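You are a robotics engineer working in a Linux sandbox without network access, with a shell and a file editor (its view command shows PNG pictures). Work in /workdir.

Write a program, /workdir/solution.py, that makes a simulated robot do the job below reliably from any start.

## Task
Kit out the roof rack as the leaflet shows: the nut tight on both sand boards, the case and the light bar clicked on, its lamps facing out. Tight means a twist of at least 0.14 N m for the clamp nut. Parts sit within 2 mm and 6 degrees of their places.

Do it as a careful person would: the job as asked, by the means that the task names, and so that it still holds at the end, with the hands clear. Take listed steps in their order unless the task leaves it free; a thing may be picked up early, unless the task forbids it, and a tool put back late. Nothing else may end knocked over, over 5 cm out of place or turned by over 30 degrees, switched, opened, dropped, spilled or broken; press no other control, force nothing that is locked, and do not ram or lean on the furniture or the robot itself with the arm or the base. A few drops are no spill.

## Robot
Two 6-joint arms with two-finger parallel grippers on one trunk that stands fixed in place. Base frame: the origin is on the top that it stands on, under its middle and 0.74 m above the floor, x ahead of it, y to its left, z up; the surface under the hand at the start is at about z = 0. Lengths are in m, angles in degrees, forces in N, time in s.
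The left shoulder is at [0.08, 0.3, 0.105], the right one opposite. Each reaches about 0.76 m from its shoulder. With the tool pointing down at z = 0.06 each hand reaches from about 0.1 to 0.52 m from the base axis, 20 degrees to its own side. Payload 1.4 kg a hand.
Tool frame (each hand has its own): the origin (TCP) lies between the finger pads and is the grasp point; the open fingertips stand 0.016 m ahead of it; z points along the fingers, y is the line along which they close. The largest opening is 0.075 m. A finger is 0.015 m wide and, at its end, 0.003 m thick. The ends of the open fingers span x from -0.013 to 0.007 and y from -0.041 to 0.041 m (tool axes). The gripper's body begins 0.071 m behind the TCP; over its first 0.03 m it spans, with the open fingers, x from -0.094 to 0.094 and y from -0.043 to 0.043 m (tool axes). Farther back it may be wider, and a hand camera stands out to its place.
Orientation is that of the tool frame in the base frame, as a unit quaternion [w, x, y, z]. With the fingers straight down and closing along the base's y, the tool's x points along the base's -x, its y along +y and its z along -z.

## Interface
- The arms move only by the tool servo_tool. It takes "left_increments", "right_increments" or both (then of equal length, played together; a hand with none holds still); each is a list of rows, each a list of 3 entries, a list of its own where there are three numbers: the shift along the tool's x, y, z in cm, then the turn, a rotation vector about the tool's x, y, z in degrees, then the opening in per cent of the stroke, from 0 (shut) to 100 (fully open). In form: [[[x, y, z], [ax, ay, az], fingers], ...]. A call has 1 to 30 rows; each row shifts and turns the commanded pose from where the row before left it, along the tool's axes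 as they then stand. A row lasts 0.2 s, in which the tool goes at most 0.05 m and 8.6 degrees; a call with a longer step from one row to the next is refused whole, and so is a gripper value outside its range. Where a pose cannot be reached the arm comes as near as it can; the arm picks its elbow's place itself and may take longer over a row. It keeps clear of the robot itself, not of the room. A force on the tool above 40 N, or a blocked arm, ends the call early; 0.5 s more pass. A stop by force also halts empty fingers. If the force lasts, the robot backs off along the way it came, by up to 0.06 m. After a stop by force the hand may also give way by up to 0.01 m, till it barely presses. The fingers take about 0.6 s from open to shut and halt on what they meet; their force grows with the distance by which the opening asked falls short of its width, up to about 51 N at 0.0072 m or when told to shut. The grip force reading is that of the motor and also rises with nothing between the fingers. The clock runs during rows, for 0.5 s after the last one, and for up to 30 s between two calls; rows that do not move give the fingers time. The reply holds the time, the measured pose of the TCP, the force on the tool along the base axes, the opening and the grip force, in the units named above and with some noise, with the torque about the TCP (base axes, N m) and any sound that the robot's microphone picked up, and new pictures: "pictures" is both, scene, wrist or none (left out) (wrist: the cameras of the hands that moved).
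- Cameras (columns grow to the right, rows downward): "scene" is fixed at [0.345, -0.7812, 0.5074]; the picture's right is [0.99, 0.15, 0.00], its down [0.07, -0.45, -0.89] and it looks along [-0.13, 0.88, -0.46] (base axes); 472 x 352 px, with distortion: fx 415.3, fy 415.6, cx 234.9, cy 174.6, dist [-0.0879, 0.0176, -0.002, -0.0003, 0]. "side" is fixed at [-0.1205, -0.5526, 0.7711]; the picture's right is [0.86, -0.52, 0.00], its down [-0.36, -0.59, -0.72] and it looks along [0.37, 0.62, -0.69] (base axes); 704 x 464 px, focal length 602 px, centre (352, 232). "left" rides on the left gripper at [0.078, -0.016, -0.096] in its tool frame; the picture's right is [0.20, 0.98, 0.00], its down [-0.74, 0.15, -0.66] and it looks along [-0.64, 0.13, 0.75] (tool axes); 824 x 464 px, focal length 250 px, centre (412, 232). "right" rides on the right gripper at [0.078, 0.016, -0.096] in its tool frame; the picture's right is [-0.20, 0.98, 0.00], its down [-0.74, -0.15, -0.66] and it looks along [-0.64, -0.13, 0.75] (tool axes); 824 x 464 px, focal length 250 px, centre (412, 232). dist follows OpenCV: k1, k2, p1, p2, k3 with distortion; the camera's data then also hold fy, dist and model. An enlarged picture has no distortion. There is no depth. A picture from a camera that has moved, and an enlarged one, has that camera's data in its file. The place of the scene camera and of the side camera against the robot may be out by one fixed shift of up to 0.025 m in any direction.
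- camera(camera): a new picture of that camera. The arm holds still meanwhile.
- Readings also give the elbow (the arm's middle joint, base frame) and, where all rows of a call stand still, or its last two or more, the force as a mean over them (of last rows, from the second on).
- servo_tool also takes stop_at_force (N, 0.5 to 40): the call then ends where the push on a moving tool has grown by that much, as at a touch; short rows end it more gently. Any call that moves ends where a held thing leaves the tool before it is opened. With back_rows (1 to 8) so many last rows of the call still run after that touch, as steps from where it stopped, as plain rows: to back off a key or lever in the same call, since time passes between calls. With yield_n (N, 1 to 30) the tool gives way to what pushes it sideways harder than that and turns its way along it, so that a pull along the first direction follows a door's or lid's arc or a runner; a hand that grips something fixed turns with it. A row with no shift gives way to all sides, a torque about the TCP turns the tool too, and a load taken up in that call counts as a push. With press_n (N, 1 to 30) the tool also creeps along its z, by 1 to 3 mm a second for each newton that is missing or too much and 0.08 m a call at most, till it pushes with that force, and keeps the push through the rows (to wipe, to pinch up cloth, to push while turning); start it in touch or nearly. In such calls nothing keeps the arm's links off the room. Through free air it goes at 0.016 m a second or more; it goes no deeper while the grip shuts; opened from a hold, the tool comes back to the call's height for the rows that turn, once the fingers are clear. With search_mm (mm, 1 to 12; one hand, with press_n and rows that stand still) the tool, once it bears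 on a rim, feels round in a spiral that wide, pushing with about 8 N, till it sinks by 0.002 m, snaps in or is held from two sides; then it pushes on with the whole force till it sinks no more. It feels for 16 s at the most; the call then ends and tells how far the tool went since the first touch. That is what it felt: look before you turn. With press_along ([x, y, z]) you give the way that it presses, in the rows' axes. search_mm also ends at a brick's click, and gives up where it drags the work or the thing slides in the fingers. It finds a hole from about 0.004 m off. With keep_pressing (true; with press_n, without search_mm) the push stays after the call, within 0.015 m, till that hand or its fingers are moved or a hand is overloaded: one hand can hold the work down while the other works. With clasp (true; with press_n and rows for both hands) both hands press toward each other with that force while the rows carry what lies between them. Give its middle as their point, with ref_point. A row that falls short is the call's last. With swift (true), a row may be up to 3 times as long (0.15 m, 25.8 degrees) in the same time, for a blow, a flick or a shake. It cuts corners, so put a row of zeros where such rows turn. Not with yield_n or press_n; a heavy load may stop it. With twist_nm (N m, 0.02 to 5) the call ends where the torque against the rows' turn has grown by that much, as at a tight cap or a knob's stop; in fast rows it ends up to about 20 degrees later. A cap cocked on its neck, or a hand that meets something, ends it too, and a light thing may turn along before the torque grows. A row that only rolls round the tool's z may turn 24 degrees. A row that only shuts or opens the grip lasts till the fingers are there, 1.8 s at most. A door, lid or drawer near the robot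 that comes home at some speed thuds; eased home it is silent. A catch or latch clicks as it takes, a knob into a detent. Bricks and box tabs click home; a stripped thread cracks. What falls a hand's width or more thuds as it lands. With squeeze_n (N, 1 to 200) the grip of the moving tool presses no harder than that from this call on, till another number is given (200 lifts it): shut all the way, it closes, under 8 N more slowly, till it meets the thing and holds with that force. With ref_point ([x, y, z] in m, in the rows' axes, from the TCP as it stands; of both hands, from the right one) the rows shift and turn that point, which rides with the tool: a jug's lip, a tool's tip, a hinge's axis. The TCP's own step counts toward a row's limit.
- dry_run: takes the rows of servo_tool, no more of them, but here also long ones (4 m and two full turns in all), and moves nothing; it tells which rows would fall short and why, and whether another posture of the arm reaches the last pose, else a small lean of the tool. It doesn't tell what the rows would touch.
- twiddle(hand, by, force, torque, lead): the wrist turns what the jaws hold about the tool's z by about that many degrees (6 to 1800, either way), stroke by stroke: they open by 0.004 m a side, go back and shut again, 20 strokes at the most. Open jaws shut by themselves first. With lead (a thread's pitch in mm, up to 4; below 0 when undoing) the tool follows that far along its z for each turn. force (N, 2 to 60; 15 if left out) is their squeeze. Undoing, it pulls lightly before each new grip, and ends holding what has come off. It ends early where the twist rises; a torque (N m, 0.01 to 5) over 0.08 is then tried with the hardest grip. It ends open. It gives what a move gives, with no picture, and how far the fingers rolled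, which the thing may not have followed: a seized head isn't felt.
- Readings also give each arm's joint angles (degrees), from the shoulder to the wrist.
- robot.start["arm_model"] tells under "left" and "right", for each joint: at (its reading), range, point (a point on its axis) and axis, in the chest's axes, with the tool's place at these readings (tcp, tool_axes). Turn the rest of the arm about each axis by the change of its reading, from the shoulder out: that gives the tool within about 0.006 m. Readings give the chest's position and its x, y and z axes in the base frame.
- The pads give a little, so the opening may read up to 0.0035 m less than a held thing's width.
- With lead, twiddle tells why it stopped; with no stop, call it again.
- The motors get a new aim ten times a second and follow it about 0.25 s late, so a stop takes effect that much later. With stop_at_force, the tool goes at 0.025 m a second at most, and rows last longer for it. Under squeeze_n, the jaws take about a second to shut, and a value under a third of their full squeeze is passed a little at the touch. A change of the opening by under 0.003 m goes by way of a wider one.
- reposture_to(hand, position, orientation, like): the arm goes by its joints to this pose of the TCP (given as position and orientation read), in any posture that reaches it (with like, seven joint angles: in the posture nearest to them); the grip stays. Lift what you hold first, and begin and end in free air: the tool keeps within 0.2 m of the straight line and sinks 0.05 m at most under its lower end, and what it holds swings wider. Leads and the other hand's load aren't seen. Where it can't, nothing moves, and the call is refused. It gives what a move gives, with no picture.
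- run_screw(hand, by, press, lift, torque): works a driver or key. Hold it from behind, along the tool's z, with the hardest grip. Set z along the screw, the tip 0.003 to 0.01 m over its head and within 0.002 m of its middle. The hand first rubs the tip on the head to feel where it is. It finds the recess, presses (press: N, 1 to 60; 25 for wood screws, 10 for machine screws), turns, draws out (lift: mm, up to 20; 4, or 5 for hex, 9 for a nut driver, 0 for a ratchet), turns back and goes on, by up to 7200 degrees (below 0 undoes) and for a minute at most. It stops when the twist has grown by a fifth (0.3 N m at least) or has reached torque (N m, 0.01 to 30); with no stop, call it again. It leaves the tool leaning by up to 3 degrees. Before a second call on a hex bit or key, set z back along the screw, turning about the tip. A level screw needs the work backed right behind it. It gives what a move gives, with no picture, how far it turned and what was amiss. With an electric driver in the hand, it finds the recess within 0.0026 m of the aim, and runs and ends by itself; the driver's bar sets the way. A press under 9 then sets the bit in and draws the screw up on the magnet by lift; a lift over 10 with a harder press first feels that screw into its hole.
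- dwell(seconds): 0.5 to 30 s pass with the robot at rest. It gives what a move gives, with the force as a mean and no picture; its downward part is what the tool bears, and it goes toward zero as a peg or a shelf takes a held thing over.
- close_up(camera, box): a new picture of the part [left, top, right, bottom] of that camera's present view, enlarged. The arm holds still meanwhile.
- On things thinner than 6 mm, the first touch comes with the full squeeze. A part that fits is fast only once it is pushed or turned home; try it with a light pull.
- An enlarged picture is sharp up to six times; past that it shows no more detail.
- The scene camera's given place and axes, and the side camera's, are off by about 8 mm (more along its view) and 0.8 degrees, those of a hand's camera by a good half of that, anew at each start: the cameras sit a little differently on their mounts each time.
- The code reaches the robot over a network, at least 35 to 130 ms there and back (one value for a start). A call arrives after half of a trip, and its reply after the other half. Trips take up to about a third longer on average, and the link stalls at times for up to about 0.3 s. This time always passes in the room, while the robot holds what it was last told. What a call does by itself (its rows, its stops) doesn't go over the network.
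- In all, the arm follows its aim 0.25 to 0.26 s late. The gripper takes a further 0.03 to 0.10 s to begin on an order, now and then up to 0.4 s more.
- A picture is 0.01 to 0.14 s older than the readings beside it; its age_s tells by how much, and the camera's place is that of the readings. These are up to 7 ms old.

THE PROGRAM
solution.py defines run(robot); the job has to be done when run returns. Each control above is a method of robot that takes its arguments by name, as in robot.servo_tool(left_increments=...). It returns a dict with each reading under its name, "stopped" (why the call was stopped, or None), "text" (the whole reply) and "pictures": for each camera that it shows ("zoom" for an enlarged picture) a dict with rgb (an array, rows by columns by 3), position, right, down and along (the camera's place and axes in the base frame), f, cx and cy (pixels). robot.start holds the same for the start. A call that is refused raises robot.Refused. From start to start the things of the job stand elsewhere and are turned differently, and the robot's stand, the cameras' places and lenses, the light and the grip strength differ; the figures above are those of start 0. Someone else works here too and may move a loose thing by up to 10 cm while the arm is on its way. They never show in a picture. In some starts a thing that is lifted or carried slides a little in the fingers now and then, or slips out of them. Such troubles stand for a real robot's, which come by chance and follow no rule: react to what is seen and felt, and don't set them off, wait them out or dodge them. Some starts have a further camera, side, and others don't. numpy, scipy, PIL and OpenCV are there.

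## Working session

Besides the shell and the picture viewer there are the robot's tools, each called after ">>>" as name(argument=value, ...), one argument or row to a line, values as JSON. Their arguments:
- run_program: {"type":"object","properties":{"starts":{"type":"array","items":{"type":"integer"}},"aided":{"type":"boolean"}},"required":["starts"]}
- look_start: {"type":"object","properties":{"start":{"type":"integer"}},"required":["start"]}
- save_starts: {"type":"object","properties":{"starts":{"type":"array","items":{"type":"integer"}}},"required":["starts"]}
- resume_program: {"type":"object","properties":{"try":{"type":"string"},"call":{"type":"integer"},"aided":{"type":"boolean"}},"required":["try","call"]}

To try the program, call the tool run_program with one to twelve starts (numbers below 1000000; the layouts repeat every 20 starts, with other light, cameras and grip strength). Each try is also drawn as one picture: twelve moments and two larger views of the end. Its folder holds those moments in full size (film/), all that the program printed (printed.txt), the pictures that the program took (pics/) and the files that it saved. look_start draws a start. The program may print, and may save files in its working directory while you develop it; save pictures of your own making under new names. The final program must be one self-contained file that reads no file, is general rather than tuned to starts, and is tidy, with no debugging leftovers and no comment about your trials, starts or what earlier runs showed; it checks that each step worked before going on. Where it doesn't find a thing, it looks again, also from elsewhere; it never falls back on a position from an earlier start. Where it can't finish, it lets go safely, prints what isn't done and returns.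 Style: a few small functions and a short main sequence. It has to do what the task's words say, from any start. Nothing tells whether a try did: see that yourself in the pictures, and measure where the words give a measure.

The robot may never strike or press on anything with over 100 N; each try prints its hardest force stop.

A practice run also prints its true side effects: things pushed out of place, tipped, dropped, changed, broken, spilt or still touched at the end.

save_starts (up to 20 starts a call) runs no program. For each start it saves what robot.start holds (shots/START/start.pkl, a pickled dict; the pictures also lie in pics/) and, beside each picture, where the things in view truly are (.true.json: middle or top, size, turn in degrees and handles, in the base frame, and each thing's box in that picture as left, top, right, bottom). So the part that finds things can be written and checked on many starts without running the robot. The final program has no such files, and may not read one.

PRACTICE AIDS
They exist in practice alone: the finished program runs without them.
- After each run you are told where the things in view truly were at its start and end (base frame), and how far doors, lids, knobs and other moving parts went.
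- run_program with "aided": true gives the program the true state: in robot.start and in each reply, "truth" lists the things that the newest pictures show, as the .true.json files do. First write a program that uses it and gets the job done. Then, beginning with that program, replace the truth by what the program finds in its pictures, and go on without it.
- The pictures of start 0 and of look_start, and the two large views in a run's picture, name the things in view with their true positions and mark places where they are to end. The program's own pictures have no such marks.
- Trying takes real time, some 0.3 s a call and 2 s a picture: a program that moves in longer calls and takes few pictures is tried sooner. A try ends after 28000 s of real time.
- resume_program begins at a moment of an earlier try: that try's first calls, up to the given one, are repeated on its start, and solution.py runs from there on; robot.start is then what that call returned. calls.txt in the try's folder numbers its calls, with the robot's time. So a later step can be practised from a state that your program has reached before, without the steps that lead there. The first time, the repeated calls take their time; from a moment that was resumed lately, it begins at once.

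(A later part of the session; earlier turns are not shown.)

>>> run_program(
  starts=[81,82,83,84,85,86,87,88,89,96,98,99],
  aided=true,
)

```text
start 81: the program ran to its end; ended at 1108 s after 649 calls; force stops 0; side effects: none; picture: runs/028_start81/film.png
truly, at the start (base frame, m): sand board middle [0.359, 0.194, 0.017], turned 24.0 degrees; sand board middle [0.383, 0.141, 0.017], turned 24.0 degrees; model jerry can middle [0.123, -0.074, 0.024], turned -71.0 degrees; model jerry can middle [0.176, -0.122, 0.024], turned -145.0 degrees; model extinguisher middle [0.321, -0.295, 0.022], turned -17.0 degrees; model cool box middle [0.168, -0.294, 0.016], turned 161.0 degrees; clamp nut middle [0.212, 0.04, 0.006], turned -69.0 degrees; model cargo case middle [0.458, -0.079, 0.015], turned 71.0 degrees; light bar middle [0.582, 0.203, 0.011], turned -52.0 degrees; spur gear middle [0.351, 0.322, 0.02], turned -90.0 degrees; input gear middle [0.351, 0.398, 0.032], turned -90.0 degrees; gear block middle [0.313, 0.36, 0.006], turned -90.0 degrees; output gear middle [0.275, 0.322, 0.027], turned -90.0 degrees; board rest middle [0.371, 0.167, 0.007], turned 24.0 degrees; thumb nut middle [0.423, 0.43, 0.006], turned -90.0 degrees; idler gear middle [0.275, 0.398, 0.027], turned -90.0 degrees
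truly, at the end (base frame, m): sand board middle [0.288, -0.065, 0.037], turned -90.0 degrees; sand board middle [0.288, -0.064, 0.043], turned -91.0 degrees; model jerry can middle [0.28, -0.179, 0.053], turned -90.0 degrees; model jerry can middle [0.324, -0.179, 0.053], turned -90.0 degrees; model extinguisher middle [0.378, -0.183, 0.051], turned -90.0 degrees; model cool box middle [0.366, -0.121, 0.045], turned -90.0 degrees; clamp nut middle [0.288, -0.065, 0.052], turned -173.0 degrees; model cargo case middle [0.366, -0.04, 0.044], turned 90.0 degrees; light bar middle [0.33, 0.027, 0.04], turned -90.0 degrees; idler gear middle [0.275, 0.398, 0.027], turned -90.0 degrees; input gear middle [0.351, 0.398, 0.032], turned -90.0 degrees; gear block middle [0.313, 0.36, 0.006], turned -90.0 degrees; top plate middle [0.405, 0.56, 0.005], turned -87.0 degrees; output gear middle [0.275, 0.322, 0.027], turned -90.0 degrees; thumb nut middle [0.423, 0.43, 0.006], turned -90.0 degrees; spur gear middle [0.351, 0.322, 0.02], turned -90.0 degrees
the second sand board slipped out of the fingers
The rack is kitted out.

start 82: the program ran to its end; ended at 802 s after 438 calls; force stops 0; side effects: none; picture: runs/028_start82/film.png
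truly, at the start (base frame, m): sand board middle [0.26, 0.261, 0.017], turned -5.0 degrees; sand board middle [0.256, 0.204, 0.017], turned -5.0 degrees; model jerry can middle [0.095, -0.123, 0.024], turned -157.0 degrees; model jerry can middle [-0.069, -0.139, 0.024], turned -109.0 degrees; model extinguisher middle [0.375, 0.007, 0.022], turned -66.0 degrees; model cool box middle [0.176, -0.214, 0.016], turned 94.0 degrees; clamp nut middle [0.117, 0.151, 0.006], turned 61.0 degrees; model cargo case middle [0.271, -0.287, 0.015], turned 95.0 degrees; light bar middle [0.372, 0.189, 0.011], turned -19.0 degrees; board rest middle [0.258, 0.232, 0.007], turned -5.0 degrees; spur gear middle [0.251, 0.422, 0.02], turned -90.0 degrees; input gear middle [0.251, 0.498, 0.032], turned -90.0 degrees; thumb nut middle [0.323, 0.53, 0.006], turned -90.0 degrees; gear block middle [0.213, 0.46, 0.006], turned -90.0 degrees; output gear middle [0.175, 0.422, 0.027], turned -90.0 degrees; roof rack leaflet middle [0.52, -0.002, 0.133], turned -88.0 degrees
truly, at the end (base frame, m): sand board middle [0.188, 0.035, 0.043], turned -90.0 degrees; sand board middle [0.188, 0.035, 0.037], turned -90.0 degrees; model jerry can middle [0.095, -0.123, 0.024], turned -157.0 degrees; model jerry can middle [-0.069, -0.139, 0.024], turned -109.0 degrees; model extinguisher middle [0.375, 0.007, 0.022], turned -66.0 degrees; model cool box middle [0.176, -0.214, 0.016], turned 94.0 degrees; clamp nut middle [0.091, 0.244, 0.006], turned 47.0 degrees; model cargo case middle [0.271, -0.287, 0.015], turned 95.0 degrees; light bar middle [0.372, 0.189, 0.011], turned -19.0 degrees; input gear middle [0.251, 0.498, 0.032], turned -90.0 degrees; gear block middle [0.213, 0.46, 0.006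], turned -90.0 degrees; output gear middle [0.175, 0.422, 0.027], turned -90.0 degrees; spur gear middle [0.251, 0.422, 0.02], turned -90.0 degrees; thumb nut middle [0.323, 0.53, 0.006], turned -90.0 degrees; top plate middle [0.305, 0.66, 0.005], turned -87.0 degrees; gearbox leaflet middle [0.494, 0.66, 0.133], turned -90.0 degrees
the clamp nut is no longer there
the clamp nut is out of reach
the left arm has no free way
the right arm has no free way
the right arm has no free way
the clamp nut is out of reach
the clamp nut is out of reach
the clamp nut is no longer there
the clamp nut is out of reach
the clamp nut is out of reach
Not done: clamp nut, light bar, cargo case, cool box, green jerry can, red jerry can, extinguisher

start 83: the program ran to its end; ended at 882 s after 563 calls; force stops 0; side effects: none; picture: runs/028_start83/film.png
truly, at the start (base frame, m): sand board middle [0.258, 0.304, 0.017], turned 10.0 degrees; sand board middle [0.268, 0.247, 0.017], turned 10.0 degrees; model jerry can middle [0.252, -0.266, 0.024], turned -126.0 degrees; model jerry can middle [0.142, -0.138, 0.024], turned -113.0 degrees; model extinguisher middle [0.469, -0.271, 0.022], turned 74.0 degrees; model cool box middle [0.146, -0.241, 0.016], turned -107.0 degrees; clamp nut middle [0.207, 0.103, 0.006], turned -26.0 degrees; model cargo case middle [0.369, -0.217, 0.015], turned -170.0 degrees; light bar middle [0.436, 0.184, 0.011], turned -153.0 degrees; spur gear middle [0.351, 0.422, 0.02], turned -90.0 degrees; board rest middle [0.263, 0.276, 0.007], turned 10.0 degrees; output gear middle [0.275, 0.422, 0.027], turned -90.0 degrees; gear block middle [0.313, 0.46, 0.006], turned -90.0 degrees; input gear middle [0.351, 0.498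, 0.032], turned -90.0 degrees; idler gear middle [0.275, 0.498, 0.027], turned -90.0 degrees; thumb nut middle [0.423, 0.53, 0.006], turned -90.0 degrees
truly, at the end (base frame, m): sand board middle [0.319, 0.035, 0.037], turned -90.0 degrees; sand board middle [0.288, 0.035, 0.037], turned -90.0 degrees; model jerry can middle [0.252, -0.266, 0.024], turned -126.0 degrees; model jerry can middle [0.142, -0.138, 0.024], turned -113.0 degrees; model extinguisher middle [0.469, -0.271, 0.022], turned 74.0 degrees; model cool box middle [0.146, -0.241, 0.016], turned -107.0 degrees; clamp nut middle [0.207, 0.103, 0.006], turned -26.0 degrees; model cargo case middle [0.369, -0.217, 0.015], turned -170.0 degrees; light bar middle [0.436, 0.184, 0.011], turned -153.0 degrees; idler gear middle [0.275, 0.498, 0.027], turned -90.0 degrees; output gear middle [0.275, 0.422, 0.027], turned -90.0 degrees; input gear middle [0.351, 0.498, 0.032], turned -90.0 degrees; gear block middle [0.313, 0.46, 0.006], turned -90.0 degrees; spur gear middle [0.351, 0.422, 0.02], turned -90.0 degrees; thumb nut middle [0.423, 0.53, 0.006], turned -90.0 degrees; top plate middle [0.405, 0.66, 0.005], turned -87.0 degrees
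the first sand board slipped out of the fingers
the second sand board slipped out of the fingers
the left arm was stopped: stopped in row 1 (left hand): the held thing left the tool; the commanded pose is now the measured one
the second sand board is out of reach
the second sand board is out of reach
the second sand board is out of reach
the second sand board is out of reach
the second sand board is out of reach
the second sand board is out of reach
the second sand board is out of reach
the second sand board is out of reach
Not done: second sand board, clamp nut, light bar, cargo case, cool box, green jerry can, red jerry can, extinguisher

start 84: the program ran to its end; ended at 1607 s after 957 calls; force stops 0; side effects: none; picture: runs/028_start84/film.png
truly, at the start (base frame, m): sand board middle [0.292, 0.288, 0.017], turned -19.0 degrees; sand board middle [0.273, 0.234, 0.017], turned -19.0 degrees; model jerry can middle [0.283, -0.189, 0.024], turned 136.0 degrees; model jerry can middle [0.239, -0.319, 0.024], turned -129.0 degrees; model extinguisher middle [0.468, -0.135, 0.022], turned 80.0 degrees; model cool box middle [0.148, -0.273, 0.016], turned -68.0 degrees; clamp nut middle [0.132, 0.167, 0.006], turned -43.0 degrees; model cargo case middle [0.407, -0.242, 0.015], turned 76.0 degrees; light bar middle [0.448, 0.176, 0.011], turned -161.0 degrees; board rest middle [0.282, 0.261, 0.007], turned -19.0 degrees; spur gear middle [0.351, 0.422, 0.02], turned -90.0 degrees; output gear middle [0.275, 0.422, 0.027], turned -90.0 degrees; gear block middle [0.313, 0.46, 0.006], turned -90.0 degrees; input gear middle [0.351, 0.498, 0.032], turned -90.0 degrees; idler gear middle [0.275, 0.498, 0.027], turned -90.0 degrees;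 thumb nut middle [0.423, 0.53, 0.006], turned -90.0 degrees
truly, at the end (base frame, m): sand board middle [0.288, 0.034, 0.043], turned -91.0 degrees; sand board middle [0.288, 0.034, 0.037], turned -91.0 degrees; model jerry can middle [0.28, -0.079, 0.053], turned -90.0 degrees; model jerry can middle [0.324, -0.078, 0.053], turned -90.0 degrees; model extinguisher middle [0.378, -0.083, 0.051], turned -90.0 degrees; model cool box middle [0.366, -0.021, 0.045], turned -91.0 degrees; clamp nut middle [0.288, 0.035, 0.052], turned 174.0 degrees; model cargo case middle [0.366, 0.06, 0.044], turned 90.0 degrees; light bar middle [0.33, 0.127, 0.04], turned -90.0 degrees; idler gear middle [0.275, 0.498, 0.027], turned -90.0 degrees; input gear middle [0.351, 0.498, 0.032], turned -90.0 degrees; output gear middle [0.275, 0.422, 0.027], turned -90.0 degrees; gear block middle [0.313, 0.46, 0.006], turned -90.0 degrees; spur gear middle [0.351, 0.422, 0.02], turned -90.0 degrees; thumb nut middle [0.423, 0.53, 0.006], turned -90.0 degrees; top plate middle [0.405, 0.66, 0.005], turned -87.0 degrees
the cool box is out of reach
the cool box is out of reach
the cool box is out of reach
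The rack is kitted out.

start 85: the program ran to its end; ended at 1070 s after 625 calls; force stops 0; side effects: none; picture: runs/028_start85/film.png
truly, at the start (base frame, m): sand board middle [0.172, -0.045, 0.017], turned -24.0 degrees; sand board middle [0.149, -0.098, 0.017], turned -24.0 degrees; model jerry can middle [0.216, -0.54, 0.024], turned -79.0 degrees; model jerry can middle [0.436, -0.468, 0.024], turned 13.0 degrees; model extinguisher middle [0.483, -0.269, 0.022], turned -101.0 degrees; model cool box middle [0.127, -0.455, 0.016], turned 50.0 degrees; clamp nut middle [0.381, -0.078, 0.006], turned -12.0 degrees; model cargo case middle [0.314, -0.499, 0.015], turned 6.0 degrees; light bar middle [0.427, 0.023, 0.011], turned -137.0 degrees; top plate middle [0.405, 0.36, 0.005], turned -87.0 degrees; thumb nut middle [0.423, 0.23, 0.006], turned -90.0 degrees; input gear middle [0.351, 0.198, 0.032], turned -90.0 degrees; idler gear middle [0.275, 0.198, 0.027], turned -90.0 degrees; gear block middle [0.313, 0.16, 0.006], turned -90.0 degrees; gearbox leaflet middle [0.594, 0.36, 0.133], turned -90.0 degrees; spur gear middle [0.351, 0.122, 0.02], turned -90.0 degrees
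truly, at the end (base frame, m): sand board middle [0.288, -0.265, 0.037], turned 90.0 degrees; sand board middle [0.288, -0.265, 0.043], turned 90.0 degrees; model jerry can middle [0.28, -0.379, 0.053], turned -90.0 degrees; model jerry can middle [0.324, -0.379, 0.053], turned -90.0 degrees; model extinguisher middle [0.378, -0.383, 0.051], turned -90.0 degrees; model cool box middle [0.366, -0.321, 0.045], turned 90.0 degrees; clamp nut middle [0.288, -0.265, 0.052], turned -62.0 degrees; model cargo case middle [0.366, -0.24, 0.044], turned 90.0 degrees; light bar middle [0.33, -0.173, 0.04], turned -90.0 degrees; bearing board middle [0.31, 0.56, 0.008], turned -90.0 degrees; top plate middle [0.405, 0.36, 0.005], turned -87.0 degrees; idler gear middle [0.275, 0.198, 0.027], turned -90.0 degrees; thumb nut middle [0.423, 0.23, 0.006], turned -90.0 degrees; gearbox leaflet middle [0.594, 0.36, 0.133], turned -90.0 degrees; gear block middle [0.313, 0.16, 0.006], turned -90.0 degrees; output gear middle [0.275, 0.122, 0.027], turned -90.0 degrees
The rack is kitted out.

start 86: the program ran to its end; ended at 1135 s after 695 calls; force stops 1, the hardest at 40 N; side effects: none; picture: runs/028_start86/film.png
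truly, at the start (base frame, m): sand board middle [0.322, 0.272, 0.017], turned -10.0 degrees; sand board middle [0.312, 0.214, 0.017], turned -10.0 degrees; model jerry can middle [0.077, -0.114, 0.024], turned 79.0 degrees; model jerry can middle [0.423, -0.189, 0.024], turned -39.0 degrees; model extinguisher middle [0.234, -0.19, 0.022], turned -40.0 degrees; model cool box middle [0.435, -0.294, 0.016], turned 28.0 degrees; clamp nut middle [0.435, 0.216, 0.006], turned 88.0 degrees; model cargo case middle [0.341, -0.237, 0.015], turned -89.0 degrees; light bar middle [0.561, 0.266, 0.011], turned 93.0 degrees; board rest middle [0.317, 0.243, 0.007], turned -10.0 degrees; spur gear middle [0.351, 0.422, 0.02], turned -90.0 degrees; output gear middle [0.275, 0.422, 0.027], turned -90.0 degrees; gear block middle [0.313, 0.46, 0.006], turned -90.0 degrees; input gear middle [0.351, 0.498, 0.032], turned -90.0 degrees; idler gear middle [0.275, 0.498, 0.027], turned -90.0 degrees; thumb nut middle [0.423, 0.53, 0.006], turned -90.0 degrees
truly, at the end (base frame, m): sand board middle [0.288, 0.036, 0.043], turned -91.0 degrees; sand board middle [0.288, 0.034, 0.037], turned -90.0 degrees; model jerry can middle [0.28, -0.079, 0.053], turned -90.0 degrees; model jerry can middle [0.324, -0.079, 0.053], turned -90.0 degrees; model extinguisher middle [0.378, -0.083, 0.051], turned -90.0 degrees; model cool box middle [0.366, -0.021, 0.045], turned 90.0 degrees; clamp nut middle [0.288, 0.035, 0.052], turned -31.0 degrees; model cargo case middle [0.366, 0.06, 0.044], turned -90.0 degrees; light bar middle [0.33, 0.127, 0.04], turned -90.0 degrees; idler gear middle [0.275, 0.498, 0.027], turned -90.0 degrees; output gear middle [0.275, 0.422, 0.027], turned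 -90.0 degrees; input gear middle [0.351, 0.498, 0.032], turned -90.0 degrees; gear block middle [0.313, 0.46, 0.006], turned -90.0 degrees; spur gear middle [0.351, 0.422, 0.02], turned -90.0 degrees; thumb nut middle [0.423, 0.53, 0.006], turned -90.0 degrees; orange t-shirt middle [0.2, -0.753, 0.026]
The rack is kitted out.

start 87: the program ran to its end; ended at 309 s after 174 calls; force stops 0; side effects: none; picture: runs/028_start87/film.png
truly, at the start (base frame, m): sand board middle [0.202, 0.172, 0.017], turned -12.0 degrees; sand board middle [0.19, 0.115, 0.017], turned -12.0 degrees; model jerry can middle [0.141, -0.077, 0.024], turned 109.0 degrees; model jerry can middle [0.395, -0.291, 0.024], turned 94.0 degrees; model extinguisher middle [0.149, -0.18, 0.022], turned -163.0 degrees; model cool box middle [0.317, -0.318, 0.016], turned -2.0 degrees; clamp nut middle [0.159, 0.043, 0.006], turned -121.0 degrees; model cargo case middle [0.354, -0.415, 0.015], turned 89.0 degrees; light bar middle [0.478, 0.266, 0.011], turned 145.0 degrees; spur gear middle [0.351, 0.322, 0.02], turned -90.0 degrees; input gear middle [0.351, 0.398, 0.032], turned -90.0 degrees; gear block middle [0.313, 0.36, 0.006], turned -90.0 degrees; output gear middle [0.275, 0.322, 0.027], turned -90.0 degrees; thumb nut middle [0.423, 0.43, 0.006], turned -90.0 degrees; idler gear middle [0.275, 0.398, 0.027], turned -90.0 degrees; board rest middle [0.196, 0.143, 0.007], turned -12.0 degrees
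truly, at the end (base frame, m): sand board middle [0.202, 0.172, 0.017], turned -12.0 degrees; sand board middle [0.317, -0.068, 0.032], turned 91.0 degrees; model jerry can middle [0.141, -0.077, 0.024], turned 109.0 degrees; model jerry can middle [0.395, -0.291, 0.024], turned 94.0 degrees; model extinguisher middle [0.149, -0.18, 0.022], turned -163.0 degrees; model cool box middle [0.317, -0.318, 0.016], turned -2.0 degrees; clamp nut middle [0.159, 0.043, 0.006], turned -121.0 degrees; model cargo case middle [0.354, -0.415, 0.015], turned 89.0 degrees; light bar middle [0.478, 0.266, 0.011], turned 145.0 degrees; idler gear middle [0.275, 0.398, 0.027], turned -90.0 degrees; input gear middle [0.351, 0.398, 0.032], turned -90.0 degrees; gear block middle [0.313, 0.36, 0.006], turned -90.0 degrees; top plate middle [0.405, 0.56, 0.005], turned -87.0 degrees; output gear middle [0.275, 0.322, 0.027], turned -90.0 degrees; thumb nut middle [0.423, 0.43, 0.006], turned -90.0 degrees; spur gear middle [0.351, 0.322, 0.02], turned -90.0 degrees
the first sand board slipped out of the fingers
the first sand board is out of reach
the first sand board is out of reach
the first sand board is out of reach
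the first sand board is out of reach
the first sand board is out of reach
the first sand board is out of reach
the first sand board is out of reach
the first sand board is out of reach
the first sand board is out of reach
Not done: first sand board, second sand board, clamp nut, light bar, cargo case, cool box, green jerry can, red jerry can, extinguisher

start 88: the program ran to its end; ended at 1130 s after 681 calls; force stops 0; side effects: none; picture: runs/028_start88/film.png
truly, at the start (base frame, m): sand board middle [0.39, 0.214, 0.017], turned 3.0 degrees; sand board middle [0.394, 0.156, 0.017], turned 3.0 degrees; model jerry can middle [0.402, -0.414, 0.024], turned 78.0 degrees; model jerry can middle [0.145, -0.27, 0.024], turned -85.0 degrees; model extinguisher middle [0.24, -0.293, 0.022], turned -22.0 degrees; model cool box middle [0.372, -0.325, 0.016], turned -179.0 degrees; clamp nut middle [0.13, -0.044, 0.006], turned 12.0 degrees; model cargo case middle [0.13, -0.198, 0.015], turned -4.0 degrees; light bar middle [0.453, -0.018, 0.011], turned -7.0 degrees; spur gear middle [0.351, 0.322, 0.02], turned -90.0 degrees; input gear middle [0.351, 0.398, 0.032], turned -90.0 degrees; gear block middle [0.313, 0.36, 0.006], turned -90.0 degrees; board rest middle [0.392, 0.185, 0.007], turned 3.0 degrees; output gear middle [0.275, 0.322, 0.027], turned -90.0 degrees; thumb nut middle [0.423, 0.43, 0.006], turned -90.0 degrees; idler gear middle [0.275, 0.398, 0.027], turned -90.0 degrees
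truly, at the end (base frame, m): sand board middle [0.288, -0.064, 0.043], turned -90.0 degrees; sand board middle [0.288, -0.064, 0.037], turned -90.0 degrees; model jerry can middle [0.28, -0.178, 0.053], turned -90.0 degrees; model jerry can middle [0.324, -0.179, 0.053], turned -90.0 degrees; model extinguisher middle [0.378, -0.183, 0.051], turned -91.0 degrees; model cool box middle [0.366, -0.121, 0.045], turned -90.0 degrees; clamp nut middle [0.288, -0.065, 0.052], turned -63.0 degrees; model cargo case middle [0.366, -0.04, 0.044], turned 90.0 degrees; light bar middle [0.33, 0.027, 0.04], turned -90.0 degrees; idler gear middle [0.275, 0.398, 0.027], turned -90.0 degrees; input gear middle [0.351, 0.398, 0.032], turned -90.0 degrees; gear block middle [0.313, 0.36, 0.006], turned -90.0 degrees; top plate middle [0.405, 0.56, 0.005], turned -87.0 degrees; output gear middle [0.275, 0.322, 0.027], turned -90.0 degrees; thumb nut middle [0.423, 0.43, 0.006], turned -90.0 degrees; spur gear middle [0.351, 0.322, 0.02], turned -90.0 degrees
The rack is kitted out.

start 89: the program ran to its end; ended at 1006 s after 626 calls; force stops 0; side effects: none; picture: runs/028_start89/film.png
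truly, at the start (base frame, m): sand board middle [0.269, 0.284, 0.017], turned 21.0 degrees; sand board middle [0.29, 0.23, 0.017], turned 21.0 degrees; model jerry can middle [0.404, -0.291, 0.024], turned -13.0 degrees; model jerry can middle [0.141, -0.043, 0.024], turned -12.0 degrees; model extinguisher middle [0.253, -0.185, 0.022], turned -127.0 degrees; model cool box middle [0.264, -0.295, 0.016], turned -100.0 degrees; clamp nut middle [0.414, 0.2, 0.006], turned 20.0 degrees; model cargo case middle [0.395, -0.224, 0.015], turned 10.0 degrees; light bar middle [0.517, 0.335, 0.011], turned -63.0 degrees; board rest middle [0.28, 0.257, 0.007], turned 21.0 degrees; spur gear middle [0.351, 0.422, 0.02], turned -90.0 degrees; output gear middle [0.275, 0.422, 0.027], turned -90.0 degrees; gear block middle [0.313, 0.46, 0.006], turned -90.0 degrees; input gear middle [0.351, 0.498, 0.032], turned -90.0 degrees; idler gear middle [0.275, 0.498, 0.027], turned -90.0 degrees; thumb nut middle [0.423, 0.53, 0.006], turned -90.0 degrees
truly, at the end (base frame, m): sand board middle [0.288, 0.035, 0.043], turned -91.0 degrees; sand board middle [0.288, 0.035, 0.037], turned -90.0 degrees; model jerry can middle [0.28, -0.079, 0.053], turned -90.0 degrees; model jerry can middle [0.324, -0.078, 0.053], turned -90.0 degrees; model extinguisher middle [0.378, -0.083, 0.051], turned -89.0 degrees; model cool box middle [0.366, -0.021, 0.045], turned -91.0 degrees; clamp nut middle [0.288, 0.035, 0.052], turned -129.0 degrees; model cargo case middle [0.366, 0.06, 0.044], turned 90.0 degrees; light bar middle [0.33, 0.127, 0.04], turned -90.0 degrees; idler gear middle [0.275, 0.498, 0.027], turned -90.0 degrees; input gear middle [0.351, 0.498, 0.032], turned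 -90.0 degrees; output gear middle [0.275, 0.422, 0.027], turned -90.0 degrees; gear block middle [0.313, 0.46, 0.006], turned -90.0 degrees; spur gear middle [0.351, 0.422, 0.02], turned -90.0 degrees; thumb nut middle [0.423, 0.53, 0.006], turned -90.0 degrees; top plate middle [0.405, 0.66, 0.005], turned -87.0 degrees
the light bar slipped out of the fingers
The rack is kitted out.

start 96: the program ran to its end; ended at 1207 s after 719 calls; force stops 0; side effects: none; picture: runs/028_start96/film.png
truly, at the start (base frame, m): sand board middle [0.206, 0.156, 0.017], turned -6.0 degrees; sand board middle [0.2, 0.098, 0.017], turned -6.0 degrees; model jerry can middle [0.435, -0.325, 0.024], turned -5.0 degrees; model jerry can middle [0.328, -0.483, 0.024], turned 30.0 degrees; model extinguisher middle [0.303, -0.35, 0.022], turned 32.0 degrees; model cool box middle [0.168, -0.327, 0.016], turned 11.0 degrees; clamp nut middle [0.424, 0.053, 0.006], turned 53.0 degrees; model cargo case middle [0.168, -0.225, 0.015], turned -100.0 degrees; light bar middle [0.374, 0.1, 0.011], turned -93.0 degrees; spur gear middle [0.351, 0.272, 0.02], turned -90.0 degrees; input gear middle [0.351, 0.348, 0.032], turned -90.0 degrees; gear block middle [0.313, 0.31, 0.006], turned -90.0 degrees; thumb nut middle [0.423, 0.38, 0.006], turned -90.0 degrees; output gear middle [0.275, 0.272, 0.027], turned -90.0 degrees; idler gear middle [0.275, 0.348, 0.027], turned -90.0 degrees; top plate middle [0.405, 0.51, 0.005], turned -87.0 degrees
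truly, at the end (base frame, m): sand board middle [0.288, -0.114, 0.043], turned -90.0 degrees; sand board middle [0.288, -0.115, 0.037], turned 90.0 degrees; model jerry can middle [0.28, -0.229, 0.053], turned -90.0 degrees; model jerry can middle [0.324, -0.228, 0.053], turned -90.0 degrees; model extinguisher middle [0.378, -0.233, 0.051], turned -85.0 degrees; model cool box middle [0.366, -0.171, 0.045], turned -90.0 degrees; clamp nut middle [0.288, -0.115, 0.052], turned -81.0 degrees; model cargo case middle [0.366, -0.09, 0.044], turned -90.0 degrees; light bar middle [0.33, -0.023, 0.04], turned -90.0 degrees; idler gear middle [0.275, 0.348, 0.027], turned -90.0 degrees; top plate middle [0.405, 0.51, 0.005], turned -87.0 degrees; input gear middle [0.351, 0.348, 0.032], turned -90.0 degrees; bearing board middle [0.31, 0.71, 0.008], turned -90.0 degrees; gear block middle [0.313, 0.31, 0.006], turned -90.0 degrees; output gear middle [0.275, 0.272, 0.027], turned -90.0 degrees; thumb nut middle [0.423, 0.38, 0.006], turned -90.0 degrees
the right arm would meet the robot
The rack is kitted out.

start 98: the program ran to its end; ended at 1144 s after 669 calls; force stops 0; side effects: none; picture: runs/028_start98/film.png
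truly, at the start (base frame, m): sand board middle [0.24, 0.377, 0.017], turned -12.0 degrees; sand board middle [0.228, 0.32, 0.017], turned -12.0 degrees; model jerry can middle [0.132, 0.206, 0.024], turned -40.0 degrees; model jerry can middle [0.425, -0.045, 0.024], turned -81.0 degrees; model extinguisher middle [0.099, -0.179, 0.022], turned 115.0 degrees; model cool box middle [0.095, -0.017, 0.016], turned -50.0 degrees; clamp nut middle [0.358, 0.35, 0.006], turned -113.0 degrees; model cargo case middle [0.41, -0.149, 0.015], turned -45.0 degrees; light bar middle [0.513, 0.376, 0.011], turned 37.0 degrees; board rest middle [0.234, 0.348, 0.007], turned -12.0 degrees; spur gear middle [0.301, 0.472, 0.02], turned -90.0 degrees; output gear middle [0.225, 0.472, 0.027], turned -90.0 degrees; gear block middle [0.263, 0.51, 0.006], turned -90.0 degrees; roof rack leaflet middle [0.568, 0.07, 0.133], turned -89.0 degrees; input gear middle [0.301, 0.548, 0.032], turned -90.0 degrees; thumb nut middle [0.373, 0.58, 0.006], turned -90.0 degrees
truly, at the end (base frame, m): sand board middle [0.238, 0.085, 0.043], turned -91.0 degrees; sand board middle [0.238, 0.085, 0.037], turned -90.0 degrees; model jerry can middle [0.23, -0.029, 0.053], turned -90.0 degrees; model jerry can middle [0.274, -0.028, 0.053], turned -90.0 degrees; model extinguisher middle [0.328, -0.033, 0.051], turned -89.0 degrees; model cool box middle [0.316, 0.029, 0.045], turned -90.0 degrees; clamp nut middle [0.238, 0.085, 0.052], turned 70.0 degrees; model cargo case middle [0.316, 0.11, 0.044], turned 90.0 degrees; light bar middle [0.28, 0.177, 0.04], turned -90.0 degrees; idler gear middle [0.225, 0.548, 0.027], turned -90.0 degrees; output gear middle [0.225, 0.472, 0.027],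 turned -90.0 degrees; input gear middle [0.301, 0.548, 0.032], turned -90.0 degrees; gear block middle [0.263, 0.51, 0.006], turned -90.0 degrees; spur gear middle [0.301, 0.472, 0.02], turned -90.0 degrees; thumb nut middle [0.373, 0.58, 0.006], turned -90.0 degrees; board rest middle [0.234, 0.348, 0.007], turned -12.0 degrees
The rack is kitted out.

start 99: the program ran to its end; ended at 1110 s after 652 calls; force stops 0; side effects: none; picture: runs/028_start99/film.png
truly, at the start (base frame, m): sand board middle [0.395, 0.101, 0.017], turned -10.0 degrees; sand board middle [0.385, 0.044, 0.017], turned -10.0 degrees; model jerry can middle [0.23, -0.468, 0.024], turned 161.0 degrees; model jerry can middle [0.199, -0.088, 0.024], turned 44.0 degrees; model extinguisher middle [0.433, -0.2, 0.022], turned -32.0 degrees; model cool box middle [0.112, -0.48, 0.016], turned 169.0 degrees; clamp nut middle [0.486, -0.243, 0.006], turned 148.0 degrees; model cargo case middle [0.374, -0.394, 0.015], turned 175.0 degrees; light bar middle [0.496, -0.009, 0.011], turned 179.0 degrees; input gear middle [0.351, 0.298, 0.032], turned -90.0 degrees; thumb nut middle [0.423, 0.33, 0.006], turned -90.0 degrees; spur gear middle [0.351, 0.222, 0.02], turned -90.0 degrees; gear block middle [0.313, 0.26, 0.006], turned -90.0 degrees; idler gear middle [0.275, 0.298, 0.027], turned -90.0 degrees; output gear middle [0.275, 0.222, 0.027], turned -90.0 degrees; top plate middle [0.405, 0.46, 0.005], turned -87.0 degrees
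truly, at the end (base frame, m): sand board middle [0.288, -0.165, 0.043], turned -90.0 degrees; sand board middle [0.288, -0.165, 0.037], turned 90.0 degrees; model jerry can middle [0.28, -0.279, 0.053], turned -90.0 degrees; model jerry can middle [0.324, -0.279, 0.053], turned -90.0 degrees; model extinguisher middle [0.378, -0.283, 0.051], turned -91.0 degrees; model cool box middle [0.366, -0.221, 0.045], turned -90.0 degrees; clamp nut middle [0.288, -0.165, 0.052], turned 135.0 degrees; model cargo case middle [0.366, -0.14, 0.044], turned -89.0 degrees; light bar middle [0.33, -0.073, 0.04], turned -90.0 degrees; bearing board middle [0.31, 0.66, 0.008], turned -90.0 degrees; top plate middle [0.405, 0.46, 0.005], turned -87.0 degrees; input gear middle [0.351, 0.298, 0.032], turned -90.0 degrees; gear block middle [0.313, 0.26, 0.006], turned -90.0 degrees; output gear middle [0.275, 0.222, 0.027], turned -90.0 degrees; spur gear middle [0.351, 0.222, 0.02], turned -90.0 degrees; gearbox leaflet middle [0.594, 0.46, 0.133], turned -90.0 degrees
The rack is kitted out.
```

```bash
cd /workdir; for s in 81 83 87 89; do echo == $s; grep -n -B6 -A2 "left the tool" runs/028_start$s/log.txt | cut -c1-420 | head -40; done
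```

```text
== 81
62-[142|748s]      off [-0.5  0.2 -0.1 -0.1  0.2  0.3]
63-[143|749s]        move 2 miss [ 0.9  0.8 -0.4]
64-[144|753s]    CALL servo_tool {'squeeze_n': 30} t 243.9 [([0.3841, 0.1442, 0.0279], [1.0, 0.2, 3.2], 0.07, 50.0)] | stopped: None | 
65-[145|755s]        move 3 miss [ -4.9   4.  -13.8]
66-[147|759s]    load share 1.00 n 92 seen 0.73 tool in part [ -1.3   0.1  16.5  -0.4 -11.4  -0. ] w 31.4
67-[147|759s]  = pick 
68:[148|766s]    CALL servo_tool {} t 251.0 [([0.3086, -0.0208, 0.155], [6.4, -8.1, 4.2], -0.05, -16.9)] | stopped: stopped in row 20 (left hand): the held thing left the tool; the commanded pose is now the measured one | heard: thud / stopped in row 20 (left hand): the held thing left the tool; the commanded pose is now the measured one
69-[148|766s]   ! travel the second sand board slipped out of the fingers
70-[148|766s]   ! seat the second sand board slipped out of the fingers
== 83
22-[96|622s]      off [-0.5  0.3  0.8  0.2  0.1 -0.2]
23-[97|623s]        move 2 miss [0.8 0.5 0.4]
24-[98|627s]    CALL servo_tool {'squeeze_n': 30} t 172.9 [([0.2677, 0.2449, 0.0298], [0.4, 0.0, 2.1], 0.0, 19.5)] | stopped: None | 
25-[99|629s]        move 3 miss [-4.1  0.4 -8. ]
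26-[101|633s]    load share 1.00 n 106 seen 0.72 tool in part [ 0.2  0.1 17.3 -0.7  0.4  0.1] w 31.4
27-[101|633s]  = pick 
28:[102|637s]    CALL servo_tool {} t 177.7 [([0.2753, 0.231, 0.1492], [3.4, -1.5, 1.5], -0.03, 13.5)] | stopped: stopped in row 8 (left hand): the held thing left the tool; the commanded pose is now the measured one | stopped in row 8 (left hand): the held thing left the tool; the commanded pose is now the measured one
29-[102|637s]   ! travel the first sand board slipped out of the fingers
30-[102|637s]   ! seat the first sand board slipped out of the fingers
--
77-[157|780s]        move 3 miss [-3.3 -0.6 -5.7]
78-[159|783s]    load share 1.00 n 107 seen 0.73 tool in part [-0.1  0.  15.5 -0.4  0.2  0.1] w 31.5
79-[159|783s]  = pick 
80-[160|792s]   ! travel the second sand board slipped out of the fingers
81-[160|792s]   ! seat the second sand board slipped out of the fingers
82-[160|792s] #### MOUNT second sand board
83:[161|795s]    CALL servo_tool {} t 258.7 [([0.2884, 0.0298, 0.0901], [1.5, -3.0, 1.1], 0.0, -35.9)] | stopped: stopped in row 1 (left hand): the held thing left the tool; the commanded pose is now the measured one | stopped in row 1 (left hand): the held thing left the tool; the commanded pose is now the measured one
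84:[161|795s]   ! travel the left arm was stopped: stopped in row 1 (left hand): the held thing left the tool; the commanded pose is now the measured one
85:[161|795s]   ! inspect the left arm was stopped: stopped in row 1 (left hand): the held thing left the tool; the commanded pose is now the measured one
86:[161|795s]   ! find the left arm was stopped: stopped in row 1 (left hand): the held thing left the tool; the commanded pose is now the measured one
87-[161|795s] #### MOUNT second sand board
88-[166|818s]    measure share 0.49 n 21 seen 0.31 [299.9  40.4  30.6  -3.2  23.    0.5] False
== 87
27-[102|635s]      off [-0.7  0.5 -0.7 -0.2 -0.2  0.2]
28-[103|637s]        move 2 miss [0.7 0.2 0.6]
29-[104|640s]    CALL servo_tool {'squeeze_n': 30} t 199.8 [([0.1892, 0.1205, 0.0321], [-0.2, -1.2, 1.4], 0.0, 75.5)] | stopped: None | 
30-[105|644s]        move 3 miss [-0.4 -0.9 -6.6]
31-[107|648s]    load share 0.98 n 104 seen 0.73 tool in part [ -0.6  -0.1  17.5   0.8  -0.4 179.8] w 31.4
32-[107|648s]  = pick 
33:[108|660s]    CALL servo_tool {} t 208.7 [([0.2909, -0.0561, 0.0885], [-2.5, -3.0, -3.6], -0.07, -42.4)] | stopped: stopped in row 23 (right hand): the held thing left the tool; the commanded pose is now the measured one | stopped in row 23 (right hand): the held thing left the tool; the commanded pose is now the measured one
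34-[108|660s]   ! travel the first sand board slipped out of the fingers
35-[108|660s]   ! seat the first sand board slipped out of the fingers
== 89
203-[330|1257s]        move 3 miss [-0.7  0.9 -7.6]
204-[333|1261s]    measure share 0.97 n 70 seen 0.74 [ 287.5   36.5   44.6    0.4    0.  -117. ] True
205-[334|1263s]        move 1.5 miss [-3.2 -1.5  5. ]
206-[335|1264s]        move 1.5 miss [2.  1.1 0.5]
207-[336|1266s]        move 1.5 miss [ 0.4 -0.1 -0.3]
208-[337|1270s]    CALL servo_tool {'squeeze_n': 48} t 587.7 [([0.2879, 0.0309, 0.0658], [-1.5, 1.6, 1.0], 0.07, 103.3)] | stopped: None | 
209:[338|1275s]    CALL servo_tool {'press_n': 3, 'twist_nm': 0.35} t 590.4 [([0.297, 0.0176, 0.0646], [1.3, -3.1, 1.7], -0.08, 4.1)] | stopped: stopped in row 9 (left hand): the held thing left the tool; the commanded pose is now the measured one | stopped in row 9 (left hand): the held thing left the tool; the commanded pose is now the measured one
210-[340|1278s]        move 3 miss [-1.3  1.6 -4.9]
211-[340|1278s]  = tighten 
--
226-[357|1311s]      off [-0.1 -0.7 -2.4  0.2 -0.4 -0.2]
227-[358|1312s]        move 2 miss [-0.7  0.4 -0.5]
228-[359|1316s]    CALL servo_tool {'squeeze_n': 30} t 623.5 [([0.5152, 0.3376, 0.0225], [-2.7, 0.3, 1.2], 0.01, 21.9)] | stopped: None | 
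229-[360|1317s]        move 3 miss [ -2.3  -0.6 -16.1]
230-[362|1320s]    load share 0.89 n 65 seen 0.77 tool in part [ -3.3  -0.1  23.    0.3 -10.7  -0.1] w 15.6
231-[362|1320s]  = pick 
232:[363|1323s]    CALL servo_tool {} t 628.7 [([0.5057, 0.3342, 0.1507], [-0.6, 0.6, -0.1], 0.0, 21.9)] | stopped: stopped in row 8 (left hand): the held thing left the tool; the commanded pose is now the measured one | stopped in row 8 (left hand): the held thing left the tool; the commanded pose is now the measured one
233-[363|1323s]   ! travel the light bar slipped out of the fingers
234-[363|1323s]   ! seat the light bar slipped out of the fingers
```

```bash
cd /workdir; grep "MOUNT\|PLAN\|  !\|= inspect\|= set_aside" runs/028_start82/log.txt | cut -c1-230; echo; grep -B8 -A3 "stopped: stop" runs/028_start86/log.txt | grep -B8 -A3 " N" | cut -c1-400 | tail -30
```

```text
[84|564s] #### MOUNT first sand board
[89|599s]  = inspect left
[89|600s] PLAN first sand board [274.2 195.5  12.3  -0.1  -0.3 174.1] 25.0 ('left', array([  0. ,  -0. ,  17.2,   0. ,  -0. , 180. ]), array([202.4,  27.6,  34. ,   0. ,   0. ,  88.3]))
[139|728s] #### MOUNT second sand board
[145|741s]  = inspect left
[145|742s] PLAN second sand board [280.1 253.2  12.5   0.3   0.1 173.9] 22.0 ('left', array([  0. ,  -0. ,  17.2,   0. ,  -0. , 180. ]), array([202.4,  27.6,  40. ,   0. ,   0. ,  88.3]))
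[193|860s] #### MOUNT clamp nut
[199|874s]  = inspect left
[199|910s] PLAN clamp nut [134.6 145.9  -1.4   0.4   0.3   0.2] 17.1 ('left', array([ -0. ,   0. ,  18.7,  -0. ,  -0. , -30. ]), array([202.4,  27.6,  46. ,   0. ,   0. ,  28.3]))
[203|935s]   ! pick the clamp nut is no longer there
[203|935s] #### MOUNT clamp nut
[209|953s]  = inspect left
[209|958s] PLAN clamp nut [111.4 238.5  -1.4  -0.2  -0.2   1.6] -inf None
[209|958s] #### MOUNT clamp nut
[212|964s]   ! travel the left arm has no free way
[212|964s]   ! inspect the left arm has no free way
[212|964s]   ! find the left arm has no free way
[212|964s] #### MOUNT clamp nut
[218|982s]   ! travel the right arm has no free way
[218|982s]   ! inspect the right arm has no free way
[218|982s]   ! find the right arm has no free way
[218|982s] #### MOUNT clamp nut
[222|987s]   ! travel the right arm has no free way
[222|987s]   ! inspect the right arm has no free way
[222|987s]   ! find the right arm has no free way
[222|987s] #### MOUNT clamp nut
[229|1005s]  = inspect right
[229|1007s] PLAN clamp nut [110.5 245.7   4.9   0.8  -0.1  -0.6] -inf None
[229|1007s] #### MOUNT clamp nut
[229|1008s]  = inspect 
[229|1009s]  = inspect 
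[322|1199s]  = inspect right
[322|1201s] PLAN clamp nut [111.1 245.8   5.    0.8  -0.2  -0.2] -inf None
[322|1201s] #### MOUNT clamp nut
[322|1202s]  = inspect 
[322|1203s]  = inspect 
[411|1479s]  = inspect 
[418|1518s]  = inspect right
[418|1676s] PLAN clamp nut [255.5 120.   24.5 -39.2   1.1  -0.1] 12.0 ('left', array([ -2. ,  -1.1,  19.3,   3. , -11.8,  28.4]), array([266., 312.,   0.,   0.,   0.,   0.]))
[422|1735s]   ! pick the clamp nut is no longer there
[422|1735s] #### MOUNT clamp nut
[427|1751s]  = inspect left
[427|1752s] PLAN clamp nut [112.4 240.1  -2.2  -0.5  -0.5  -0.2] -inf None
[427|1752s] #### MOUNT clamp nut
[435|1780s]  = inspect right
[435|1781s] PLAN clamp nut [110.  244.1   4.2   0.9  -0.4   0.7] -inf None

[293|1176s]        move 3 miss [-0.5  0.6 -7. ]
[296|1183s]    measure share 0.95 n 94 seen 1.00 [304.8  31.8  47.6  -0.2  -0.5 -31.4] True
[297|1184s]        move 1.5 miss [1.3 1.3 8.8]
--
[319|1239s]    CALL servo_tool {'squeeze_n': 48} t 564.2 [([0.2967, 0.049, 0.0635], [0.1, 0.4, 2.3], 0.03, 103.8)] | stopped: None | stops so far: 1, the hardest at 40 N
[320|1245s]    CALL servo_tool {'press_n': 3, 'twist_nm': 0.35} t 567.8 [([0.2975, 0.0491, 0.0673], [1.2, -3.1, 7.7], 0.15, -97.4)] | stopped: None | stops so far: 1, the hardest at 40 N
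[322|1248s]        move 3 miss [ -2.2   2.5 -13.7]
[323|1249s]        move 3 miss [ 1.1 -0.3 -2.7]
[326|1256s]    measure share 0.96 n 77 seen 0.83 [305.1  31.9  45.8  -0.   -0.5 -30.6] True
[327|1258s]        move 1.5 miss [ 1.  -0.8  7.7]
[328|1259s]        move 1.5 miss [0.2 0.3 0.3]
[329|1263s]    CALL servo_tool {'squeeze_n': 48} t 584.4 [([0.2968, 0.0494, 0.0603], [-0.9, -0.7, 1.3], 0.05, 103.5)] | stopped: None | stops so far: 1, the hardest at 40 N
[330|1274s]    CALL servo_tool {'press_n': 3, 'twist_nm': 0.35} t 588.7 [([0.2958, 0.0477, 0.0662], [2.1, -1.1, 0.5], -0.15, 7.8)] | stopped: stopped in row 9 (left hand): the torque grew by the amount asked; the commanded pose is now the measured one | stops so far: 1, the hardest at 40 N / stopped in row 9 (left hand): the torque grew by the amount asked; the commanded pose is now the measured o
[332|1278s]        move 3 miss [-1.1  2.2 -8. ]
[335|1283s]    measure share 0.97 n 76 seen 0.79 [304.9  32.   45.5   0.2  -0.5 -30.4] True
[336|1285s]        move 1.5 miss [ 0.8 -0.2  6.6]
[337|1286s]        move 1.5 miss [ 1.9  0.9 -0. ]
[338|1288s]        move 1.5 miss [ 0.2 -0.5  1. ]
[339|1292s]    CALL servo_tool {'squeeze_n': 48} t 603.9 [([0.2969, 0.0493, 0.0611], [-0.1, -1.2, 3.0], 0.03, 104.0)] | stopped: None | stops so far: 1, the hardest at 40 N
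[340|1295s]    CALL servo_tool {'press_n': 3, 'twist_nm': 0.35} t 605.2 [([0.294, 0.0456, 0.0624], [3.1, -2.5, 1.3], -0.29, 79.5)] | stopped: stopped in row 3 (left hand): the torque grew by the amount asked; the commanded pose is now the measured one | stops so far: 1, the hardest at 40 N / stopped in row 3 (left hand): the torque grew by the amount asked; the commanded pose is now the measured o
[342|1297s]        move 3 miss [-1.5  1.7 -6.3]
[345|1301s]    measure share 0.94 n 75 seen 0.81 [303.6  31.4  45.3   0.5  -0.5 -30.1] True
[346|1303s]        move 1.5 miss [-3.  -0.9  5.2]
[347|1304s]        move 1.5 miss [2.5 1.7 3.2]
[348|1306s]        move 1.5 miss [0.9 0.2 1.6]
[349|1309s]    CALL servo_tool {'squeeze_n': 48} t 618.0 [([0.2963, 0.0485, 0.0605], [0.0, -0.9, 1.1], 0.0, 104.1)] | stopped: None | stops so far: 1, the hardest at 40 N
[350|1311s]    CALL servo_tool {'press_n': 3, 'twist_nm': 0.35} t 619.2 [([0.2948, 0.0464, 0.0615], [3.2, -2.9, 1.2], -0.22, 84.6)] | stopped: stopped in row 3 (left hand): the torque grew by the amount asked; the commanded pose is now the measured one | stops so far: 1, the hardest at 40 N / stopped in row 3 (left hand): the torque grew by the amount asked; the commanded pose is now the measured 
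[352|1314s]        move 3 miss [-5.8  5.2 -7.9]
[352|1314s]  = tighten 
[354|1317s]    rack share 0.96 n 725 seen 0.66 [-1.8 -2.9  0.3 -0.   0.1 -0.3]
```

```bash
cd /workdir; grep -n "stops so far" runs/028_start86/log.txt | head -1 | cut -c1-600; n=$(grep -n "stops so far" runs/028_start86/log.txt | head -1 | cut -d: -f1); sed -n "$((n-14)),$((n+3))p" runs/028_start86/log.txt | cut -c1-500; echo; sed -n 165,212p runs/028_start89/log.txt | grep -v "move 3\|move 1.5" | cut -c1-260
```

```text
181:[292|1175s]    CALL servo_tool {} t 509.5 [([0.296, 0.0494, 0.0654], [-0.3, -0.4, -0.5], 0.03, -98.9)] | stopped: stopped in row 1 (left hand): the force on the tool passed its limit at 40 N (the readings are from after the stop); the commanded pose is now the measured one | stops so far: 1, the hardest at 40 N / stopped in row 1 (left hand): the force on the tool passed its limit at 40 N (the readings are from after the stop); the commanded pose is now the measured one
[273|1130s]        move 3 miss [ -1.    2.3 -11.8]
[274|1130s]        move 3 miss [ 0.5 -1.2 -1.6]
[277|1138s]    measure share 0.96 n 95 seen 1.00 [304.6  31.9  48.5  -0.2  -0.4 -31.3] True
[278|1139s]        move 1.5 miss [1.2 0.3 9.6]
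[279|1141s]        move 1.5 miss [ 0.2 -0.9  0.1]
[280|1143s]    CALL servo_tool {'squeeze_n': 48} t 484.8 [([0.2966, 0.0488, 0.0627], [-1.8, -0.7, 1.9], 0.03, 103.2)] | stopped: None | 
[281|1148s]    CALL servo_tool {'press_n': 3, 'twist_nm': 0.35} t 488.4 [([0.297, 0.0485, 0.066], [1.6, -1.8, 6.1], 0.04, -98.5)] | stopped: None | 
[283|1152s]        move 3 miss [  2.1  -0.9 -14.2]
[284|1153s]        move 3 miss [ 1.3 -0.1 -2.8]
[287|1160s]    measure share 0.95 n 94 seen 1.00 [304.9  31.8  47.9  -0.2  -0.2 -31.3] True
[288|1162s]        move 1.5 miss [-0.4  0.3  5.6]
[289|1163s]        move 1.5 miss [ 0.8 -0.1  3.8]
[290|1166s]    CALL servo_tool {'squeeze_n': 48} t 505.0 [([0.2968, 0.0494, 0.0632], [-0.3, -0.9, 1.6], 0.02, 102.9)] | stopped: None | 
[291|1173s]    CALL servo_tool {'press_n': 3, 'twist_nm': 0.35} t 508.6 [([0.2964, 0.0486, 0.0666], [1.9, -1.5, 4.0], 0.09, -98.7)] | stopped: None | 
[292|1175s]    CALL servo_tool {} t 509.5 [([0.296, 0.0494, 0.0654], [-0.3, -0.4, -0.5], 0.03, -98.9)] | stopped: stopped in row 1 (left hand): the force on the tool passed its limit at 40 N (the readings are from after the stop); the commanded pose is now the measured one | stops so far: 1, the hardest at 40 N / stopped in row 1 (left hand): the force on the tool passed its limit at 40 N (the readings are from after the stop); the commanded pose is now the measured one
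[293|1176s]        move 3 miss [-0.5  0.6 -7. ]
[296|1183s]    measure share 0.95 n 94 seen 1.00 [304.8  31.8  47.6  -0.2  -0.5 -31.4] True
[297|1184s]        move 1.5 miss [1.3 1.3 8.8]

[281|1138s]    measure share 0.97 n 78 seen 0.83 [ 288.4   37.5   46.5    0.4   -0.2 -117.7] True
[285|1147s]    CALL servo_tool {'squeeze_n': 48} t 493.1 [([0.2879, 0.0318, 0.0674], [0.1, 0.9, 1.2], 0.01, 103.1)] | stopped: None | 
[286|1154s]    CALL servo_tool {'press_n': 3, 'twist_nm': 0.35} t 496.8 [([0.2853, 0.0304, 0.0659], [-2.0, 0.2, 6.6], 0.12, -98.4)] | stopped: None | 
[292|1164s]    measure share 0.97 n 79 seen 0.83 [ 288.3   37.3   45.8    0.3   -0.2 -117.6] True
[296|1173s]    CALL servo_tool {'squeeze_n': 48} t 515.6 [([0.2883, 0.0317, 0.0666], [-1.9, -0.4, 0.8], -0.01, 102.9)] | stopped: None | 
[297|1179s]    CALL servo_tool {'press_n': 3, 'twist_nm': 0.35} t 519.2 [([0.2855, 0.0305, 0.0651], [0.2, -2.5, 6.6], 0.1, -98.4)] | stopped: None | 
[303|1190s]    measure share 0.98 n 78 seen 0.81 [ 288.4   37.5   45.3    0.1   -0.3 -117.3] True
[307|1200s]    CALL servo_tool {'squeeze_n': 48} t 538.2 [([0.2884, 0.0323, 0.0648], [-0.5, 1.0, 1.2], 0.06, 103.1)] | stopped: None | 
[308|1216s]    CALL servo_tool {'press_n': 3, 'twist_nm': 0.35} t 543.4 [([0.2848, 0.03, 0.0642], [0.1, -4.0, 7.7], 0.2, -97.4)] | stopped: None | 
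[314|1228s]    measure share 0.99 n 71 seen 0.74 [ 288.8   37.8   44.7    0.4   -0.1 -116.9] True
[317|1236s]    CALL servo_tool {'squeeze_n': 48} t 559.8 [([0.2873, 0.0319, 0.0632], [-3.0, 1.2, 1.6], 1.08, 108.8)] | stopped: None | 
[318|1239s]    CALL servo_tool {'press_n': 3, 'twist_nm': 0.35} t 560.8 [([0.2885, 0.0326, 0.0653], [0.6, -0.6, 2.4], 0.02, 103.9)] | stopped: stopped in row 3 (left hand): the torque grew by the amount asked; the commanded pose is now the measured one | stopp
[324|1245s]    measure share 0.96 n 70 seen 0.74 [ 287.3   36.7   44.5    0.8    0.  -116.7] True
[327|1252s]    CALL servo_tool {'squeeze_n': 48} t 573.0 [([0.2873, 0.0305, 0.0657], [0.5, -2.0, 2.4], 0.0, 104.2)] | stopped: None | 
[328|1254s]    CALL servo_tool {'press_n': 3, 'twist_nm': 0.35} t 574.4 [([0.2869, 0.0299, 0.0653], [1.8, -1.2, 1.2], -0.14, 72.8)] | stopped: stopped in row 3 (left hand): the torque grew by the amount asked; the commanded pose is now the measured one | stopp
[333|1261s]    measure share 0.97 n 70 seen 0.74 [ 287.5   36.5   44.6    0.4    0.  -117. ] True
[337|1270s]    CALL servo_tool {'squeeze_n': 48} t 587.7 [([0.2879, 0.0309, 0.0658], [-1.5, 1.6, 1.0], 0.07, 103.3)] | stopped: None | 
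[338|1275s]    CALL servo_tool {'press_n': 3, 'twist_nm': 0.35} t 590.4 [([0.297, 0.0176, 0.0646], [1.3, -3.1, 1.7], -0.08, 4.1)] | stopped: stopped in row 9 (left hand): the held thing left the tool; the commanded pose is now the measured one | stopped in row
[340|1278s]  = tighten 
[342|1281s]    rack share 0.88 n 684 seen 0.67 [ 0.4 -2.  -0.8  0.3 -0.2  0.2]
```

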